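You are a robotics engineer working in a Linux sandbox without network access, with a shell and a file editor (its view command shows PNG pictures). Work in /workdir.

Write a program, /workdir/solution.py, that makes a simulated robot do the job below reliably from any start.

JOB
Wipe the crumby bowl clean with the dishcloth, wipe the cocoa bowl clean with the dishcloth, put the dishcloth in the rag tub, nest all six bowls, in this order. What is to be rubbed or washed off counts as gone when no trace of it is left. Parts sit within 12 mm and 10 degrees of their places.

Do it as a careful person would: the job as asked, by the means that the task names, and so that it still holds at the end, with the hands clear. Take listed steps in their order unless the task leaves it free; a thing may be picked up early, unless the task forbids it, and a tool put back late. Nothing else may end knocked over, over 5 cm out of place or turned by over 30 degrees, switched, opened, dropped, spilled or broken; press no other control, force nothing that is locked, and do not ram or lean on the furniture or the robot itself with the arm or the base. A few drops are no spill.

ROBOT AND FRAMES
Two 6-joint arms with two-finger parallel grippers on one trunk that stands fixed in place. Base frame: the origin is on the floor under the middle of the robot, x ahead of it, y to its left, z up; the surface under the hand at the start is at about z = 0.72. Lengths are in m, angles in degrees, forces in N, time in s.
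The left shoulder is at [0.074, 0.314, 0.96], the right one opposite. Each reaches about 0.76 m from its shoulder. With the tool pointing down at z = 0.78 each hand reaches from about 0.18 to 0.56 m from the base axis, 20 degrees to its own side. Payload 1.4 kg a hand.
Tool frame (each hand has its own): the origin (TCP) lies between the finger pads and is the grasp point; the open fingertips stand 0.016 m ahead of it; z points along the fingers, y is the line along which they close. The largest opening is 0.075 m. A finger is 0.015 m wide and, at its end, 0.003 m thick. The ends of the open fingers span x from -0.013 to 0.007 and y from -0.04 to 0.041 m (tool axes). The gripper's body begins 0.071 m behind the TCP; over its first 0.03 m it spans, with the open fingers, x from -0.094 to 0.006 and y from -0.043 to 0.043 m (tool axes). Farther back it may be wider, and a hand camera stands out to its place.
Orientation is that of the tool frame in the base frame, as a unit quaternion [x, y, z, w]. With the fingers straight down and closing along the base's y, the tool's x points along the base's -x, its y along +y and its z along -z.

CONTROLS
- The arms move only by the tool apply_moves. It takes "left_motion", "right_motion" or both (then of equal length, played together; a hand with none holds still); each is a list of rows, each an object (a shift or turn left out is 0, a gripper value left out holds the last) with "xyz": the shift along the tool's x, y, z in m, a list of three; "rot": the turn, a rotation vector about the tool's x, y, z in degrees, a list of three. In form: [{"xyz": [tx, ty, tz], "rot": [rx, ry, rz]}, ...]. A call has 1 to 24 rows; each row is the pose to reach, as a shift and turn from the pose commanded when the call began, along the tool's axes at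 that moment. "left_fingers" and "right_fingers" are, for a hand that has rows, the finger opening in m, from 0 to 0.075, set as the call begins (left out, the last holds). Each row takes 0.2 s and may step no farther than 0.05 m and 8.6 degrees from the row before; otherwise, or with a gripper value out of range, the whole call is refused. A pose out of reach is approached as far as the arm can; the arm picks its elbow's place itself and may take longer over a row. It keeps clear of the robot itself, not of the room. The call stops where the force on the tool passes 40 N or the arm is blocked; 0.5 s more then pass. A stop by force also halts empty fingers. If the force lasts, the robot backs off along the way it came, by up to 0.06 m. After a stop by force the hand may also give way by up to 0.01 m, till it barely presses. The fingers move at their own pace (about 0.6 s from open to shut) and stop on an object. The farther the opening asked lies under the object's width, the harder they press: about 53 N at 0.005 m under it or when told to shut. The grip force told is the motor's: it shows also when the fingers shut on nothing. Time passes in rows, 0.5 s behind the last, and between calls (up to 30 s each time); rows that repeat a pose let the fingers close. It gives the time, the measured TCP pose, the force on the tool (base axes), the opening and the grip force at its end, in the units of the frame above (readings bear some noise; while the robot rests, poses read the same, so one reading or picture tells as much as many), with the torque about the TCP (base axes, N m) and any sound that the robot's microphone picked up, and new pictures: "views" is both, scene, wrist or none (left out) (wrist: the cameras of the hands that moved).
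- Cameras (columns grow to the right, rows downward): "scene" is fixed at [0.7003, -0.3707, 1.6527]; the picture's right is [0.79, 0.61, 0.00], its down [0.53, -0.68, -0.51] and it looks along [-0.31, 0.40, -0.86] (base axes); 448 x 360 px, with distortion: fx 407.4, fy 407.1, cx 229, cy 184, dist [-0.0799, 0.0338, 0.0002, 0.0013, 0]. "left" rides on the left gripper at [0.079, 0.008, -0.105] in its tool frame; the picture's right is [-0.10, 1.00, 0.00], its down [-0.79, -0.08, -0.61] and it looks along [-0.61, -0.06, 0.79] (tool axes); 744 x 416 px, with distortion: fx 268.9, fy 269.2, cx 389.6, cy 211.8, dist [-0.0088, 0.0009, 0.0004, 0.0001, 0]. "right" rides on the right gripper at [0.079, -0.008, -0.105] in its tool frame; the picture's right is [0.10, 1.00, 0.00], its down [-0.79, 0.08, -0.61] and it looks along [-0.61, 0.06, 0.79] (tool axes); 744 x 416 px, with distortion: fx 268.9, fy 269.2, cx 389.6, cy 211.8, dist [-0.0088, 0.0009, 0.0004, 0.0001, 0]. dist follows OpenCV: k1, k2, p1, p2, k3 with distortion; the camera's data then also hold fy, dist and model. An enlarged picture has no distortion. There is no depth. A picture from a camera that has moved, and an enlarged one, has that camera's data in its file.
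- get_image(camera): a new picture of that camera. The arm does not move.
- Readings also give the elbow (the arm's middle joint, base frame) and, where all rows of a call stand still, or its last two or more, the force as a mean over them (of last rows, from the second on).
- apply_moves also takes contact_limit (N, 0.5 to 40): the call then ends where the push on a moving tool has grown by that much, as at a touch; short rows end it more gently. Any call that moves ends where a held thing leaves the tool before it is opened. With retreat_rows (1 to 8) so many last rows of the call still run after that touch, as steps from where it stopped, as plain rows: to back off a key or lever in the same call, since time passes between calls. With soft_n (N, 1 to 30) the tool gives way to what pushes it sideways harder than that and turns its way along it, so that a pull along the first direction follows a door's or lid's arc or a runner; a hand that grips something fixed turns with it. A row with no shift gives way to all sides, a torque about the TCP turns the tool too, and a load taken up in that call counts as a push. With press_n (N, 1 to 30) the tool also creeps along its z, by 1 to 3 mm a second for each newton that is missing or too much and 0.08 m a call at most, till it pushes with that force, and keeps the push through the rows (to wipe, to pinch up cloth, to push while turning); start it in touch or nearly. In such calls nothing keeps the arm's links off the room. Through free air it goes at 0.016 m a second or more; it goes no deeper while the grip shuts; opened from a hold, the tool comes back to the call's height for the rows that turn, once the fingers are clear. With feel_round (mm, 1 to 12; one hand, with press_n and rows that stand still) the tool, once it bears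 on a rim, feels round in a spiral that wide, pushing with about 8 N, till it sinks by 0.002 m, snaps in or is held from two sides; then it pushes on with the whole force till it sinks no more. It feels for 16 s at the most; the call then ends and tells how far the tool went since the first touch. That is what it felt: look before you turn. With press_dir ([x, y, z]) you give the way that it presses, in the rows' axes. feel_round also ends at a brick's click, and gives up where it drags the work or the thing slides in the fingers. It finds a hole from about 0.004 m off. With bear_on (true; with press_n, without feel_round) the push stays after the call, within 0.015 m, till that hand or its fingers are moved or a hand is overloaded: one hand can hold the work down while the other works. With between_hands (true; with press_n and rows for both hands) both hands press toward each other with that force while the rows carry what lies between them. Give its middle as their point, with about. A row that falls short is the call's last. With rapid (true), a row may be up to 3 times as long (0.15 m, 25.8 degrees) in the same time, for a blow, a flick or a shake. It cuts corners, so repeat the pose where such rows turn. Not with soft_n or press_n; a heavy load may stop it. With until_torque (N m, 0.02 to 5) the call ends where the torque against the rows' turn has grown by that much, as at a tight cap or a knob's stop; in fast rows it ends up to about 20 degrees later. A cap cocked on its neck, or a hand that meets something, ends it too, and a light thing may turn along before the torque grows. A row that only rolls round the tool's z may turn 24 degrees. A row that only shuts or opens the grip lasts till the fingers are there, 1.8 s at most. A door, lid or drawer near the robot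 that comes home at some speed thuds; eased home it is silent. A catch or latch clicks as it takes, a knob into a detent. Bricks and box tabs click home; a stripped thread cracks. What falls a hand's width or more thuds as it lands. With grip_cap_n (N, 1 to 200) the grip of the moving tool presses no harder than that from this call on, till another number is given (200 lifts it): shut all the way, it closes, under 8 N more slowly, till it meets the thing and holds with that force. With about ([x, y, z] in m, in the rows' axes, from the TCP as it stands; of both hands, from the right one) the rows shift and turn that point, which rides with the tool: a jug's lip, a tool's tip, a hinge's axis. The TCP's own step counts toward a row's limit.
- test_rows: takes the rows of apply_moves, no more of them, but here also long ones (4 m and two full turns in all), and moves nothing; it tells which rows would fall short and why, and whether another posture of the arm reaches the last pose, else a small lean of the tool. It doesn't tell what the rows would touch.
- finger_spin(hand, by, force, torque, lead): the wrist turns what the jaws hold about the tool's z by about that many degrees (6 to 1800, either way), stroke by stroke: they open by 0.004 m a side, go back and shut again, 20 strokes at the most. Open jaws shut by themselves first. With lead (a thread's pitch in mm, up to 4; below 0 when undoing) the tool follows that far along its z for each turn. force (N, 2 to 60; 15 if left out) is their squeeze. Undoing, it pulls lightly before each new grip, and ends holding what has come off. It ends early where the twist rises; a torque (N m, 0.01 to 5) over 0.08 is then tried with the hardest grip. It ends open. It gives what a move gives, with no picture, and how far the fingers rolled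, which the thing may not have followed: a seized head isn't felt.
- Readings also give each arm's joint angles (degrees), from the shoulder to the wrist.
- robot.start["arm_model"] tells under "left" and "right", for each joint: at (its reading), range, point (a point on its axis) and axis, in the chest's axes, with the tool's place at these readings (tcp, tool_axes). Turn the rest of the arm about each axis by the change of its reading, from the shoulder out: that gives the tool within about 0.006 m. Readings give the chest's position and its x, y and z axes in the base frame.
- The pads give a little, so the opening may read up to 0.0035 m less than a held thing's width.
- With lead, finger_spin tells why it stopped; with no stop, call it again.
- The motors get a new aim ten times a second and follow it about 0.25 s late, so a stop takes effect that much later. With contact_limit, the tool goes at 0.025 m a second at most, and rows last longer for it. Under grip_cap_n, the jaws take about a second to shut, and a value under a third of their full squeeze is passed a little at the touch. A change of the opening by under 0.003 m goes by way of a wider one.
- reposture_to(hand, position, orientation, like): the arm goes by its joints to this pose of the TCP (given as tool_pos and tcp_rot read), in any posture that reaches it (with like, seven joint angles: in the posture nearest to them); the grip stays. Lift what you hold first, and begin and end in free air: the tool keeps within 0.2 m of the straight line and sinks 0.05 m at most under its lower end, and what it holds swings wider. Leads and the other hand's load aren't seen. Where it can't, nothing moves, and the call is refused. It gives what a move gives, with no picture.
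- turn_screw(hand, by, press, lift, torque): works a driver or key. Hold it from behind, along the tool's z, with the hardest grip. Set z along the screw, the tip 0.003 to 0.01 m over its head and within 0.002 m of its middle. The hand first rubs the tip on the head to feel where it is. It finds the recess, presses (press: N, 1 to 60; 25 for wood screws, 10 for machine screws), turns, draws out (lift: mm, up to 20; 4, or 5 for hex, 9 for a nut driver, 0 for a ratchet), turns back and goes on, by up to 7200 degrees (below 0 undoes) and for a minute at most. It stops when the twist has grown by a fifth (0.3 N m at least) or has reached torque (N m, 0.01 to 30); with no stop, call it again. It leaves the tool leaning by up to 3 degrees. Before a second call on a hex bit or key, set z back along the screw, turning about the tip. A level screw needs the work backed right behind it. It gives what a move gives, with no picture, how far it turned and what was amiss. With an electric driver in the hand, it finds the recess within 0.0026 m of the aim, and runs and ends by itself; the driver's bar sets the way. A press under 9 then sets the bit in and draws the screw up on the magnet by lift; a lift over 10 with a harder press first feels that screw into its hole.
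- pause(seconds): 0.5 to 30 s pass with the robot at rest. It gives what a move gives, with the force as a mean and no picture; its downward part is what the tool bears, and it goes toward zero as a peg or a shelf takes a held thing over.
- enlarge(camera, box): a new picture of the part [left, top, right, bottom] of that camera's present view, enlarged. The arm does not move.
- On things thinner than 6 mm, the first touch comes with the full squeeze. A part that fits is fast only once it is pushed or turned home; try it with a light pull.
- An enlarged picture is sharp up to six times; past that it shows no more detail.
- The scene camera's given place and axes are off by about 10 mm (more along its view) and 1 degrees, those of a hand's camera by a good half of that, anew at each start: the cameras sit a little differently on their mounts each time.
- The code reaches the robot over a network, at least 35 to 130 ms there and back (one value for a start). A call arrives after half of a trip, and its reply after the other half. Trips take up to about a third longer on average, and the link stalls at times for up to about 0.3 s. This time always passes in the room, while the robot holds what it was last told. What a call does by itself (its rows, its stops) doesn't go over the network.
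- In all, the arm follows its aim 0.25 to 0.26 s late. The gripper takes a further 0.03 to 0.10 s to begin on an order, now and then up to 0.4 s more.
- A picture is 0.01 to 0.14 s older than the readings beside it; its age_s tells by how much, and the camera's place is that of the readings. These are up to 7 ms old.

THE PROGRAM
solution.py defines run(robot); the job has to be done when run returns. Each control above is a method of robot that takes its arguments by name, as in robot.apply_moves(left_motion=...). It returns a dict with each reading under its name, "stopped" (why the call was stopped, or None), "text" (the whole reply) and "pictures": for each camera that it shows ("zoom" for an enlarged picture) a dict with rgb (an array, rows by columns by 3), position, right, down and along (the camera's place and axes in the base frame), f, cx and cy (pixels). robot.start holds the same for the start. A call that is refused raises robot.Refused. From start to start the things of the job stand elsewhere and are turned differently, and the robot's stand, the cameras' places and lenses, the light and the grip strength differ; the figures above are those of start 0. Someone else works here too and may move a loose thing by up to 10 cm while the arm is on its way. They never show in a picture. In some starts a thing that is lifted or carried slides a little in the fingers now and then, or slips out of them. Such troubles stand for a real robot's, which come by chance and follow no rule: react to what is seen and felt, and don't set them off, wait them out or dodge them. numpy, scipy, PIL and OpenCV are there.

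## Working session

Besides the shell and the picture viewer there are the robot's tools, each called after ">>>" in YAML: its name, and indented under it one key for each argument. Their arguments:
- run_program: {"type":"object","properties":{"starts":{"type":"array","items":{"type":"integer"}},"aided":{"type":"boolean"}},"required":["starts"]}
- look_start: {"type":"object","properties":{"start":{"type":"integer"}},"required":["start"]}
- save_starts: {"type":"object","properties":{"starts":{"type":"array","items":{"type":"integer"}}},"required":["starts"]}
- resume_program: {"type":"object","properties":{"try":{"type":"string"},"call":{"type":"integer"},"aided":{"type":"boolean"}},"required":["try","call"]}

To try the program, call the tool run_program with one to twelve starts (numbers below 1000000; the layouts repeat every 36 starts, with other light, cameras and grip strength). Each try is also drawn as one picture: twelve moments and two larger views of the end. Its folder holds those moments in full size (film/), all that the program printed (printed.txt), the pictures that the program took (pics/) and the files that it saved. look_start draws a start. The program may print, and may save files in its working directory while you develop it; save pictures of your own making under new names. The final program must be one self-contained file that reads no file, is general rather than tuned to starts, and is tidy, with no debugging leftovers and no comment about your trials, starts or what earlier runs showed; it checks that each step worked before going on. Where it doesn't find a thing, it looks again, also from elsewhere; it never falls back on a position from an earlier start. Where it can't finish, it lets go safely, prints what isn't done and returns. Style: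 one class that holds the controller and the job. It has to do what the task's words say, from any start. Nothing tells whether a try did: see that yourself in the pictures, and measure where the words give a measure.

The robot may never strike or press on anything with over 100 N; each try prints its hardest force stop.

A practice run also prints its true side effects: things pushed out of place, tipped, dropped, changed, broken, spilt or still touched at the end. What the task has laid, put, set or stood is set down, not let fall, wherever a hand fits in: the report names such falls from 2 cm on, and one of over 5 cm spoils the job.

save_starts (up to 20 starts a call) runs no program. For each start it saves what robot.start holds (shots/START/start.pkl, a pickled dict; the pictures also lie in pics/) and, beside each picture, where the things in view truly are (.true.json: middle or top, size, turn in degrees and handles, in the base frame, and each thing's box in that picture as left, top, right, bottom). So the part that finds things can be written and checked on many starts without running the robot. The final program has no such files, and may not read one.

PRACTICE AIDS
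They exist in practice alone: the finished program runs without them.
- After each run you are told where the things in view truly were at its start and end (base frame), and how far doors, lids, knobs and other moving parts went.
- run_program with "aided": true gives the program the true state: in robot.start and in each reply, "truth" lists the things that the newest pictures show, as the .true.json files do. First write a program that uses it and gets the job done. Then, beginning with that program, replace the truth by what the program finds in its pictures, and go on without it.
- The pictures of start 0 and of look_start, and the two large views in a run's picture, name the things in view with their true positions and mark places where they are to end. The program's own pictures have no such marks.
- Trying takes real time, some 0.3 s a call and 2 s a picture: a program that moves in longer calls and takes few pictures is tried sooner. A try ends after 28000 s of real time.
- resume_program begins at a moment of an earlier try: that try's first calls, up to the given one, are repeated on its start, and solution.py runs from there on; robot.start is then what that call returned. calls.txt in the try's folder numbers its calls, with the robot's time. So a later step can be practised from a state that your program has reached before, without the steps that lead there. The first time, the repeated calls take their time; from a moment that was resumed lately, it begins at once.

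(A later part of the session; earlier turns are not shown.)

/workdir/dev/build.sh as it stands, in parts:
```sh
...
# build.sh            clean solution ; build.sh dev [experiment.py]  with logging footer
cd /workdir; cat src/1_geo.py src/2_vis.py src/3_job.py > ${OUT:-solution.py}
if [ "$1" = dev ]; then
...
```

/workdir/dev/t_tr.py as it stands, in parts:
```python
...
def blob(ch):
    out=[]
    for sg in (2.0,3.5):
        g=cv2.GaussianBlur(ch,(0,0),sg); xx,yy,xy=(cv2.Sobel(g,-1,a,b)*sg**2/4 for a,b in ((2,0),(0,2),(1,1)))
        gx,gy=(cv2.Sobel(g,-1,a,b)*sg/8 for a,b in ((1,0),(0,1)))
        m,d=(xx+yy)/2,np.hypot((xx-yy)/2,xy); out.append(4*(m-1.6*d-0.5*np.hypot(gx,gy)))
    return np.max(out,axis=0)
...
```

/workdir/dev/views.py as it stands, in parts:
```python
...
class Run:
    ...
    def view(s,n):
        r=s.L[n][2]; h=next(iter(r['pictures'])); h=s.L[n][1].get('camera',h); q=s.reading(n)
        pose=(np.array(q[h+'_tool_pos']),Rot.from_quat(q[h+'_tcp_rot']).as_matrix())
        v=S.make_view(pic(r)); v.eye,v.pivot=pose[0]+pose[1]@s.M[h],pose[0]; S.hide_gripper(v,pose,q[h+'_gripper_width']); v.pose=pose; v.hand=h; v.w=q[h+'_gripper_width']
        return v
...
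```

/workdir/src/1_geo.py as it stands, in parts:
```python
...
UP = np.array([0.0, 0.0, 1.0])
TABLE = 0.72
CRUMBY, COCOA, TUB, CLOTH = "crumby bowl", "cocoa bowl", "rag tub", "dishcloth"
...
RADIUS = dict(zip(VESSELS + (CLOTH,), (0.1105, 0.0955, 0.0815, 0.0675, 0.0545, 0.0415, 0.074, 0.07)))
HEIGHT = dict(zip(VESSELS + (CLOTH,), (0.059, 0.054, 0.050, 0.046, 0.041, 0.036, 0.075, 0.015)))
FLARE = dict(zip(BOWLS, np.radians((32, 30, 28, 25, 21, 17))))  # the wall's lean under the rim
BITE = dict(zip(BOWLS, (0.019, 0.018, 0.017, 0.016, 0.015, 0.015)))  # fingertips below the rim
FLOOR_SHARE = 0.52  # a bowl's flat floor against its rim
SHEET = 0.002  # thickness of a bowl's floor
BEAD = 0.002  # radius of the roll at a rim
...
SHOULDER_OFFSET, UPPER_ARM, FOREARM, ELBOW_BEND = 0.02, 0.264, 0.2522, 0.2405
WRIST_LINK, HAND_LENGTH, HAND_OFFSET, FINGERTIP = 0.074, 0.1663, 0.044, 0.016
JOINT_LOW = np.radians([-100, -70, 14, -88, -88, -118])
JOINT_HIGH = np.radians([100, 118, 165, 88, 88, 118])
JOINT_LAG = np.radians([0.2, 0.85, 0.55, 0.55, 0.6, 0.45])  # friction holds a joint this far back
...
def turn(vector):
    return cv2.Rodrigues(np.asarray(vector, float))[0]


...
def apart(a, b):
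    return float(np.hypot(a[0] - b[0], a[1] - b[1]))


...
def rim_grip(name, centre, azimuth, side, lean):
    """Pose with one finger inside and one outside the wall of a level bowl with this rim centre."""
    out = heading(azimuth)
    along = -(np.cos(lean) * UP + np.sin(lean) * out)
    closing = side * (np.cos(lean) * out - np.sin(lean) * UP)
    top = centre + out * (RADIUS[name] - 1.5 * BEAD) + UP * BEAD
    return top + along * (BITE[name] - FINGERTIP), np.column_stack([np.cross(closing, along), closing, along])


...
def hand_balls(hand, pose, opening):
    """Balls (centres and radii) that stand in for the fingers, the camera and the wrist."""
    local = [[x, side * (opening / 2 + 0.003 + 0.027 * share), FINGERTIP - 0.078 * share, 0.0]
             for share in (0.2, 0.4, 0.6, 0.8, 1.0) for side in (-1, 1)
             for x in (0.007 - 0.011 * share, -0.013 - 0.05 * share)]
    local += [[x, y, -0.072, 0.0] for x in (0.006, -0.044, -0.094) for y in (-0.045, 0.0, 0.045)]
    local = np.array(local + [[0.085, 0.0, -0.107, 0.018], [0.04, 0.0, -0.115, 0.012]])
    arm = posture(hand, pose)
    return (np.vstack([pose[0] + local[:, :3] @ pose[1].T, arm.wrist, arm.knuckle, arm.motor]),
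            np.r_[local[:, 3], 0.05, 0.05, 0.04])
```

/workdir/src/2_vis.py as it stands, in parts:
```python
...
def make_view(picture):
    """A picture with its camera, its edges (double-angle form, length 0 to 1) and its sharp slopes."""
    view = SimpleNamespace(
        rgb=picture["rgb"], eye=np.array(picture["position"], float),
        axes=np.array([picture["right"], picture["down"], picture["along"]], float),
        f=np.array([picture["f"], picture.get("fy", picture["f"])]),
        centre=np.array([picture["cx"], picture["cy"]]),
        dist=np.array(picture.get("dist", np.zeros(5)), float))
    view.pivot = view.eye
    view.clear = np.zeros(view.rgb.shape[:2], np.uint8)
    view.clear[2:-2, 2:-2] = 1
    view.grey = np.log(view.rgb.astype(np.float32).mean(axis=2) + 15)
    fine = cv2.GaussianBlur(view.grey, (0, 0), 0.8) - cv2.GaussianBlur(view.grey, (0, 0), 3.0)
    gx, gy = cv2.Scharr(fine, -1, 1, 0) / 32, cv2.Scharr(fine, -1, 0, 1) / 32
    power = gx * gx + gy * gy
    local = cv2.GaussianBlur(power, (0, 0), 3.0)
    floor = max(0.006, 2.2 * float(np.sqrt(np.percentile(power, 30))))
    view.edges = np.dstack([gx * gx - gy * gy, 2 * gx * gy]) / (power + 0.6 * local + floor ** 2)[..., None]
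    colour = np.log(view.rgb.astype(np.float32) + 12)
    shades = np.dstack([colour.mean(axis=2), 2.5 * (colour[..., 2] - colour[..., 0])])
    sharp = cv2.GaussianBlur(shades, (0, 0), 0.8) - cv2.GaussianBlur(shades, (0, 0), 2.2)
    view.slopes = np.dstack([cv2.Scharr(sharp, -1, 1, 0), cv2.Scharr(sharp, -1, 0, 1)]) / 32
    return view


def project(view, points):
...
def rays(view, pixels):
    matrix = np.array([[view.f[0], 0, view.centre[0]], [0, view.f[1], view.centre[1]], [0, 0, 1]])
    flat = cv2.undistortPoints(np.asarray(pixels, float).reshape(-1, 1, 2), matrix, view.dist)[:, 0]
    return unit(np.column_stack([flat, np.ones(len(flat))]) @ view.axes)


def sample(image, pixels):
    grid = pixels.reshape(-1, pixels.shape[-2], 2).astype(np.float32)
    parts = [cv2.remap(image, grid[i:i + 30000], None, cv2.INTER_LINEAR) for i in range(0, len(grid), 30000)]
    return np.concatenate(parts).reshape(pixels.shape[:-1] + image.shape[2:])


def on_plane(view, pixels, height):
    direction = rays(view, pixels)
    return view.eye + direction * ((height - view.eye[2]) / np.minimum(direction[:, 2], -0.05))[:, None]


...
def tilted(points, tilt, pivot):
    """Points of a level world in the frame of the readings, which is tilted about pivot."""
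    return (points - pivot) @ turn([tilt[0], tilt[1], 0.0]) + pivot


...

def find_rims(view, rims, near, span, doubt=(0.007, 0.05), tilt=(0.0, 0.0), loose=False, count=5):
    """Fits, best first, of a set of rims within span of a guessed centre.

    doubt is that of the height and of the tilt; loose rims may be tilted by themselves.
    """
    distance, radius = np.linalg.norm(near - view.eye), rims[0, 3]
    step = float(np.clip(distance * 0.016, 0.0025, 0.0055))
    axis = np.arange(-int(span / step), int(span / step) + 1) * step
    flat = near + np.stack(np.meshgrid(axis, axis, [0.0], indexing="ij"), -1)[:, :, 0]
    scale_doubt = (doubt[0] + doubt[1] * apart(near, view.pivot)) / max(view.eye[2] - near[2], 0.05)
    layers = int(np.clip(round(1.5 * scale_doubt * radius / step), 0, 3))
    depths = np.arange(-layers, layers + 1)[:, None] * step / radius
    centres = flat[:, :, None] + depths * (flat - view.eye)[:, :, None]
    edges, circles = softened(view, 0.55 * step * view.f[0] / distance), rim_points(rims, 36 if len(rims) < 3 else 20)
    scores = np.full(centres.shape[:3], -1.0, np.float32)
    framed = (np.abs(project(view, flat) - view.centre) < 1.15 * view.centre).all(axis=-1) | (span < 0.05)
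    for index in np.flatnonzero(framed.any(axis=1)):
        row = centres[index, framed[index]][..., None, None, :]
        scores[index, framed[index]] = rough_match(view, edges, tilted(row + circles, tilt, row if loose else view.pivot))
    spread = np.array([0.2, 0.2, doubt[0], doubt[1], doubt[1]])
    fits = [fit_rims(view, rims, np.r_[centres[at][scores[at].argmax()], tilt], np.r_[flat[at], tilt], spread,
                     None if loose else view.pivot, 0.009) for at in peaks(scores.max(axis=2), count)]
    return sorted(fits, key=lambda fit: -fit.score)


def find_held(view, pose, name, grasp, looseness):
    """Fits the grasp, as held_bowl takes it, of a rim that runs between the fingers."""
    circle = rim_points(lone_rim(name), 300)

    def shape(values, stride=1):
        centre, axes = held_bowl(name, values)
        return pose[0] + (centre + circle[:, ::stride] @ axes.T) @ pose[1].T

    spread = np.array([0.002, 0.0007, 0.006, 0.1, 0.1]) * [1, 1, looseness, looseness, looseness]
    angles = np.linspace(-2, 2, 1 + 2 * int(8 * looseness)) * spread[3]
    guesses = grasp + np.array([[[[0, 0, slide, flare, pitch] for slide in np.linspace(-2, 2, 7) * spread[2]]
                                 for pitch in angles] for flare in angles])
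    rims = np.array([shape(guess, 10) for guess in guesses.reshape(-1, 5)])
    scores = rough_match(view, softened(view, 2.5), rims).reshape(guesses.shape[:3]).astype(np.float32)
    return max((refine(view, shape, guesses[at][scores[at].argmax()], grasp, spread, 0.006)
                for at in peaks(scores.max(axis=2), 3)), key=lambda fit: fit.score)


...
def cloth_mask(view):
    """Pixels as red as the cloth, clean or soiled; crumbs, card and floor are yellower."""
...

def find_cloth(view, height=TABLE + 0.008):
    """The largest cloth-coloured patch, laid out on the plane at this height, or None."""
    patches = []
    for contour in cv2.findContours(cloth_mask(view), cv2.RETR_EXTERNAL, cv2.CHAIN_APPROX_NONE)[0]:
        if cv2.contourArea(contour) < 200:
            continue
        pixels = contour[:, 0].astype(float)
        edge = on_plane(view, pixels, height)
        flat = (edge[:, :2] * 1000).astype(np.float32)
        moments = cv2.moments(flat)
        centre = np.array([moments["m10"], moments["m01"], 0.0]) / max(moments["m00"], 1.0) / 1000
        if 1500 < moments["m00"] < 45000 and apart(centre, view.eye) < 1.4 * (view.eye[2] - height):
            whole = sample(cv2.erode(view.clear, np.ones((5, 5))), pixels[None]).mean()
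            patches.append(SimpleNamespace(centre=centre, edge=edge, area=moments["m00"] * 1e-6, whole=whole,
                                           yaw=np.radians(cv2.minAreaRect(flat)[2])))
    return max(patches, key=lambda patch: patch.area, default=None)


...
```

View /workdir/dev/a.png

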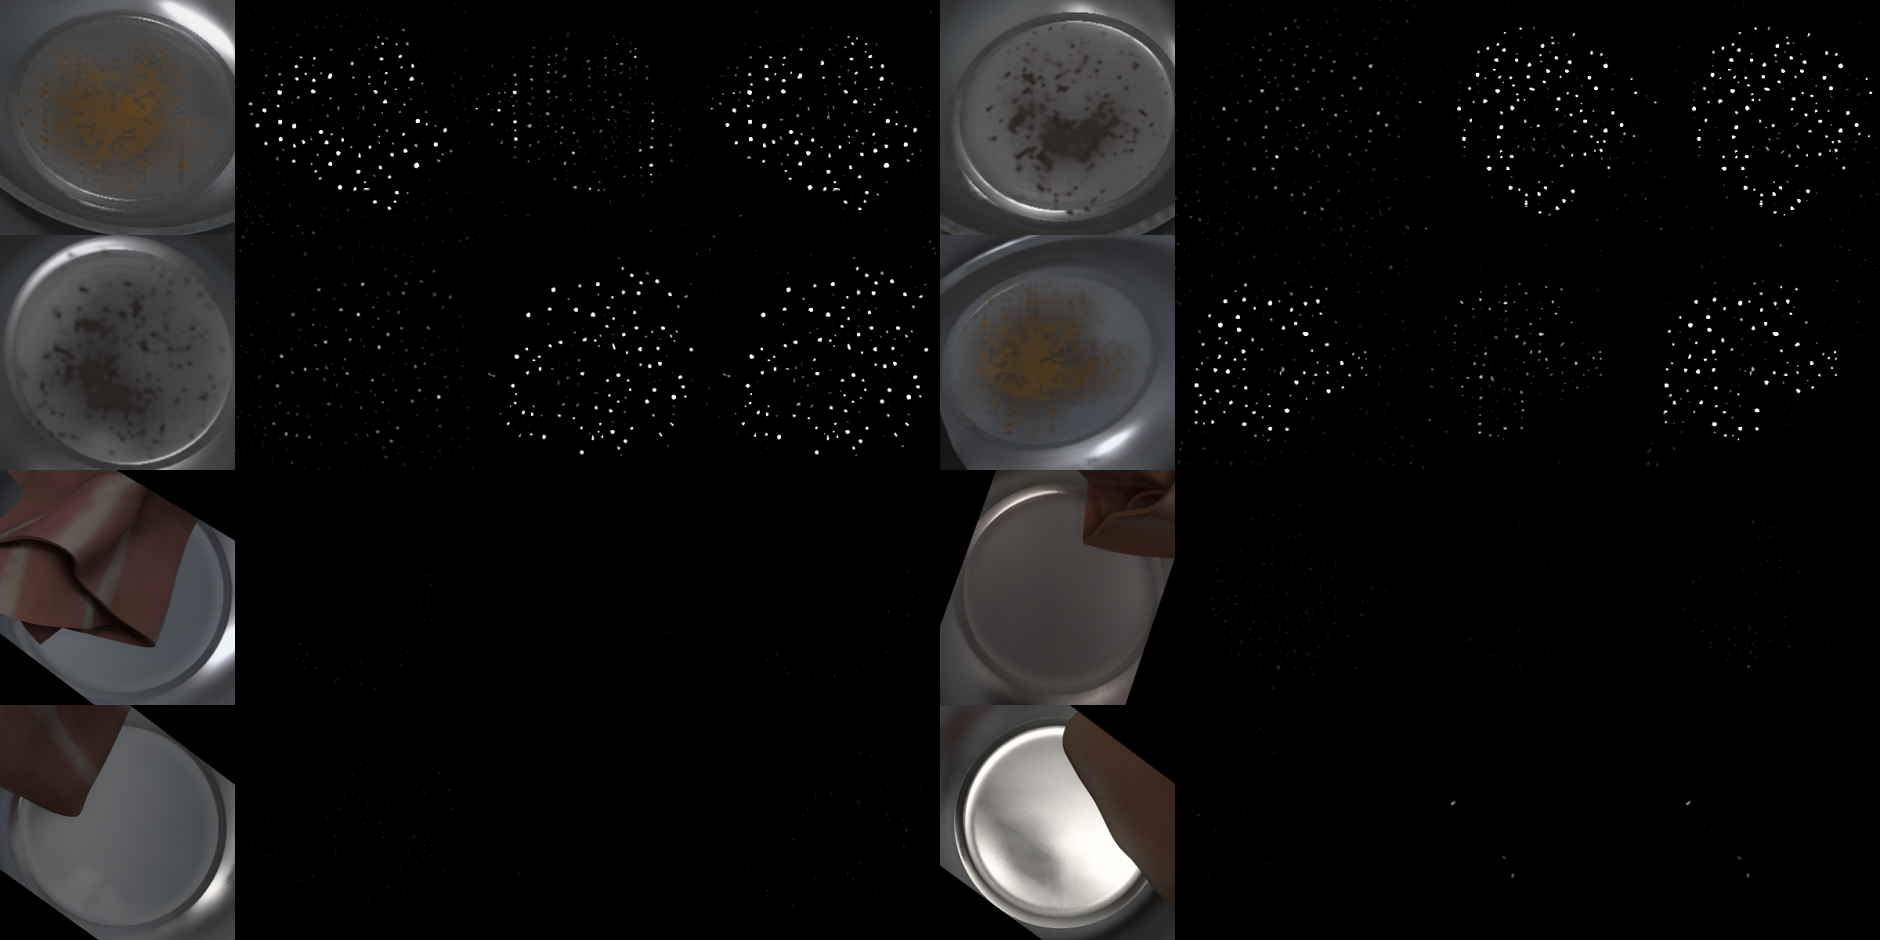

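```bash
cd /workdir && cp -r src src_v3
python - <<'E'
p='src/1_geo.py'; s=open(p).read()
s=s.replace("np.radians((32, 30, 28, 25, 21, 17))","np.radians((30, 29, 29, 25, 21, 19))")
s=s.replace("(0.019, 0.018, 0.017, 0.016, 0.015, 0.015)","(0.032, 0.027, 0.026, 0.024, 0.021, 0.018)")
s=s.replace("FLOOR_SHARE = 0.52 ","FLOOR_SHARE = 0.53 ")
s=s.replace("""WRIST_LINK, HAND_LENGTH, HAND_OFFSET, FINGERTIP = 0.074, 0.1663, 0.044, 0.016
""","""WRIST_LINK, HAND_LENGTH, HAND_OFFSET, FINGERTIP = 0.074, 0.1663, 0.044, 0.016
PAD_MIDDLE = -0.006  # along the tool's x
""")
s=s.replace("""    top = centre + out * (RADIUS[name] - 1.5 * BEAD) + UP * BEAD
    return top + along * (BITE[name] - FINGERTIP), np.column_stack([np.cross(closing, along), closing, along])
""","""    rotation = np.column_stack([np.cross(closing, along), closing, along])
    top = centre + out * (RADIUS[name] - 1.5 * BEAD) + UP * BEAD
    return top + rotation @ [-PAD_MIDDLE, 0.0, BITE[name] - FINGERTIP], rotation
""")
s=s.replace("""    local = [[x, side * (opening / 2 + 0.003 + 0.027 * share), FINGERTIP - 0.078 * share, 0.0]
             for share in (0.2, 0.4, 0.6, 0.8, 1.0) for side in (-1, 1)
             for x in (0.007 - 0.011 * share, -0.013 - 0.05 * share)]
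""","""    local = [[x, side * (opening / 2 + thickness), FINGERTIP - 0.078 * share, 0.0]
             for share, thickness in ((0.2, 0.006), (0.4, 0.01), (0.6, 0.018), (0.8, 0.025), (1.0, 0.033))
             for side in (-1, 1) for x in (0.007 - 0.011 * share, -0.013 - 0.05 * share)]
""")
open(p,'w').write(s)

p='src/2_vis.py'; s=open(p).read()
s=s.replace("""    view.pivot = view.eye
""","")
s=s.replace("""    direction = rays(view, pixels)
    return view.eye + direction * ((height - view.eye[2]) / np.minimum(direction[:, 2], -0.05))[:, None]
""","""    levelling = turn([*view.error[1:], 0.0])
    eye, direction = view.pivot + levelling @ (view.eye - view.pivot), rays(view, pixels) @ levelling.T
    return eye + direction * ((height + view.error[0] - eye[2]) / np.minimum(direction[:, 2], -0.05))[:, None]
""")
s=s.replace('''def find_rims(view, rims, near, span, doubt=(0.007, 0.05), tilt=(0.0, 0.0), loose=False, count=5):
    """Fits, best first, of a set of rims within span of a guessed centre.

    doubt is that of the height and of the tilt; loose rims may be tilted by themselves.
    """
    distance, radius''','''def find_rims(view, rims, near, span, doubt=(0.007, 0.045), error=None, loose=False, count=5):
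    """Fits, best first, of a set of rims within span of a guessed centre.

    error is the rise and tilt to expect, doubt that of the two; loose rims may be tilted by themselves.
    """
    error = view.error if error is None else error
    near, tilt = near + UP * error[0], error[1:]
    distance, radius''')
s=s.replace("spread = np.array([0.002, 0.0007, 0.006, 0.1, 0.1]) * [1, 1, looseness, looseness, looseness]\n    angles = np.linspace(-2, 2, 1 + 2 * int(8 * looseness)) * spread[3]",
"spread = np.array([0.002, 0.0007, 0.003, 0.05, 0.05]) * [1, 1, min(looseness, 2), looseness, looseness]\n    angles = np.linspace(-2, 2, 1 + 2 * int(4 * looseness)) * spread[3]")
a=s.index('def find_cloth'); 
s=s[:a]+'''def find_cloth(view):
    """The largest cloth-coloured patch, laid out on the table, or None."""
    patches = []
    for contour in cv2.findContours(cloth_mask(view), cv2.RETR_EXTERNAL, cv2.CHAIN_APPROX_NONE)[0]:
        if cv2.contourArea(contour) < 200:
            continue
        pixels = contour[:, 0].astype(float)
        edge = (on_plane(view, pixels, TABLE + 0.008)[:, :2] * 1000).astype(np.float32)
        moments = cv2.moments(edge)
        centre = np.array([moments["m10"], moments["m01"], 0.0]) / max(moments["m00"], 1.0) / 1000
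        if 1500 < moments["m00"] < 55000 and apart(centre, view.eye) < 1.4 * (view.eye[2] - TABLE):
            whole = sample(cv2.erode(view.clear, np.ones((5, 5))), pixels[None]).mean()
            patches.append(SimpleNamespace(centre=centre, edge=edge, area=moments["m00"] * 1e-6, whole=whole,
                                           yaw=np.radians(cv2.minAreaRect(edge)[2])))
    return max(patches, key=lambda patch: patch.area, default=None)


def specks(image):
    """How much each pixel is the middle of a small round hollow; lines and steps count for nothing."""
    depths = []
    for size in (2.0, 3.5):
        soft = cv2.GaussianBlur(image, (0, 0), size)
        xx, yy, xy, x, y = (cv2.Sobel(soft, -1, *order) for order in ((2, 0), (0, 2), (1, 1), (1, 0), (0, 1)))
        depths.append(size ** 2 * ((xx + yy) / 2 - 1.6 * np.hypot((xx - yy) / 2, xy)) - size * np.hypot(x, y) / 4)
    return np.max(depths, axis=0)


def find_traces(view, name, fit):
    """Specks on a bowl's floor as offsets from its middle, and which of the floor's points are hidden.

    Crumbs show by their yellow, cocoa by its darkness.
    """
    axis = np.arange(-0.7 * RADIUS[name], 0.7 * RADIUS[name], 0.0004)
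    offsets = np.stack(np.meshgrid(axis, axis, [0.0]), -1)[:, :, 0]
    share = np.linalg.norm(offsets, axis=-1) / RADIUS[name]
    pixels = project(view, tilted(fit.centre - UP * (HEIGHT[name] - BEAD - SHEET) + offsets, fit.tilt, view.pivot))
    colour = np.log(sample(view.rgb.astype(np.float32), pixels) + 10)
    warmth = colour[..., 0] - colour[..., 2]
    covered = (cv2.GaussianBlur(warmth, (0, 0), 2) > np.percentile(warmth, 30) + 0.22).astype(np.uint8)
    covered = cv2.morphologyEx(covered, cv2.MORPH_OPEN, np.ones((17, 17))) | (sample(view.clear, pixels) == 0)
    hidden = cv2.dilate(covered, np.ones((15, 15))) > 0
    marked = specks(-warmth) > 0.03 if name == CRUMBY else specks(colour.mean(axis=2)) > 0.035
    return offsets[marked & ~hidden & (share < FLOOR_SHARE + 0.04)], hidden[share < FLOOR_SHARE]
'''
open(p,'w').write(s)
E
grep -n "find_vessels" -A22 src/2_vis.py | head -40
```

```text
265:def find_vessels(view, names):
266-    """The vessels that a wide view shows, as fits by name; a floor inside a rim is not taken for one."""
267-    fits = []
268-    for name in names:
269-        for fit in find_rims(view, lone_rim(name), level(view.eye + 0.15 * view.axes[2]) + UP * rim_height(name), 0.32):
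270-            if fit.score > 0.45 and fit.seen > 0.45:
271-                fit.score -= mismatch(view, name, fit)
272-                fit.name, fit.outline = name, project(view, fit.rim).astype(np.float32)
273-                fits += [fit] * bool(fit.score > 0.45)
274-    kept = []
275-    for fit in sorted(fits, key=lambda fit: -fit.score):
276-        if all(np.linalg.norm(fit.outline - other.outline, axis=1).mean() > 0.2 * np.ptp(fit.outline, axis=0).mean()
277-               for other in kept):
278-            kept.append(fit)
279-    found = {}
280-    for fit in kept:
281-        middle = tuple(map(float, fit.outline.mean(0)))
282-        if not any(cv2.pointPolygonTest(other.outline, middle, False) > 0
283-                   and cv2.contourArea(other.outline) > cv2.contourArea(fit.outline) for other in kept):
284-            found.setdefault(fit.name, fit)
285-    return found
286-
287-
```

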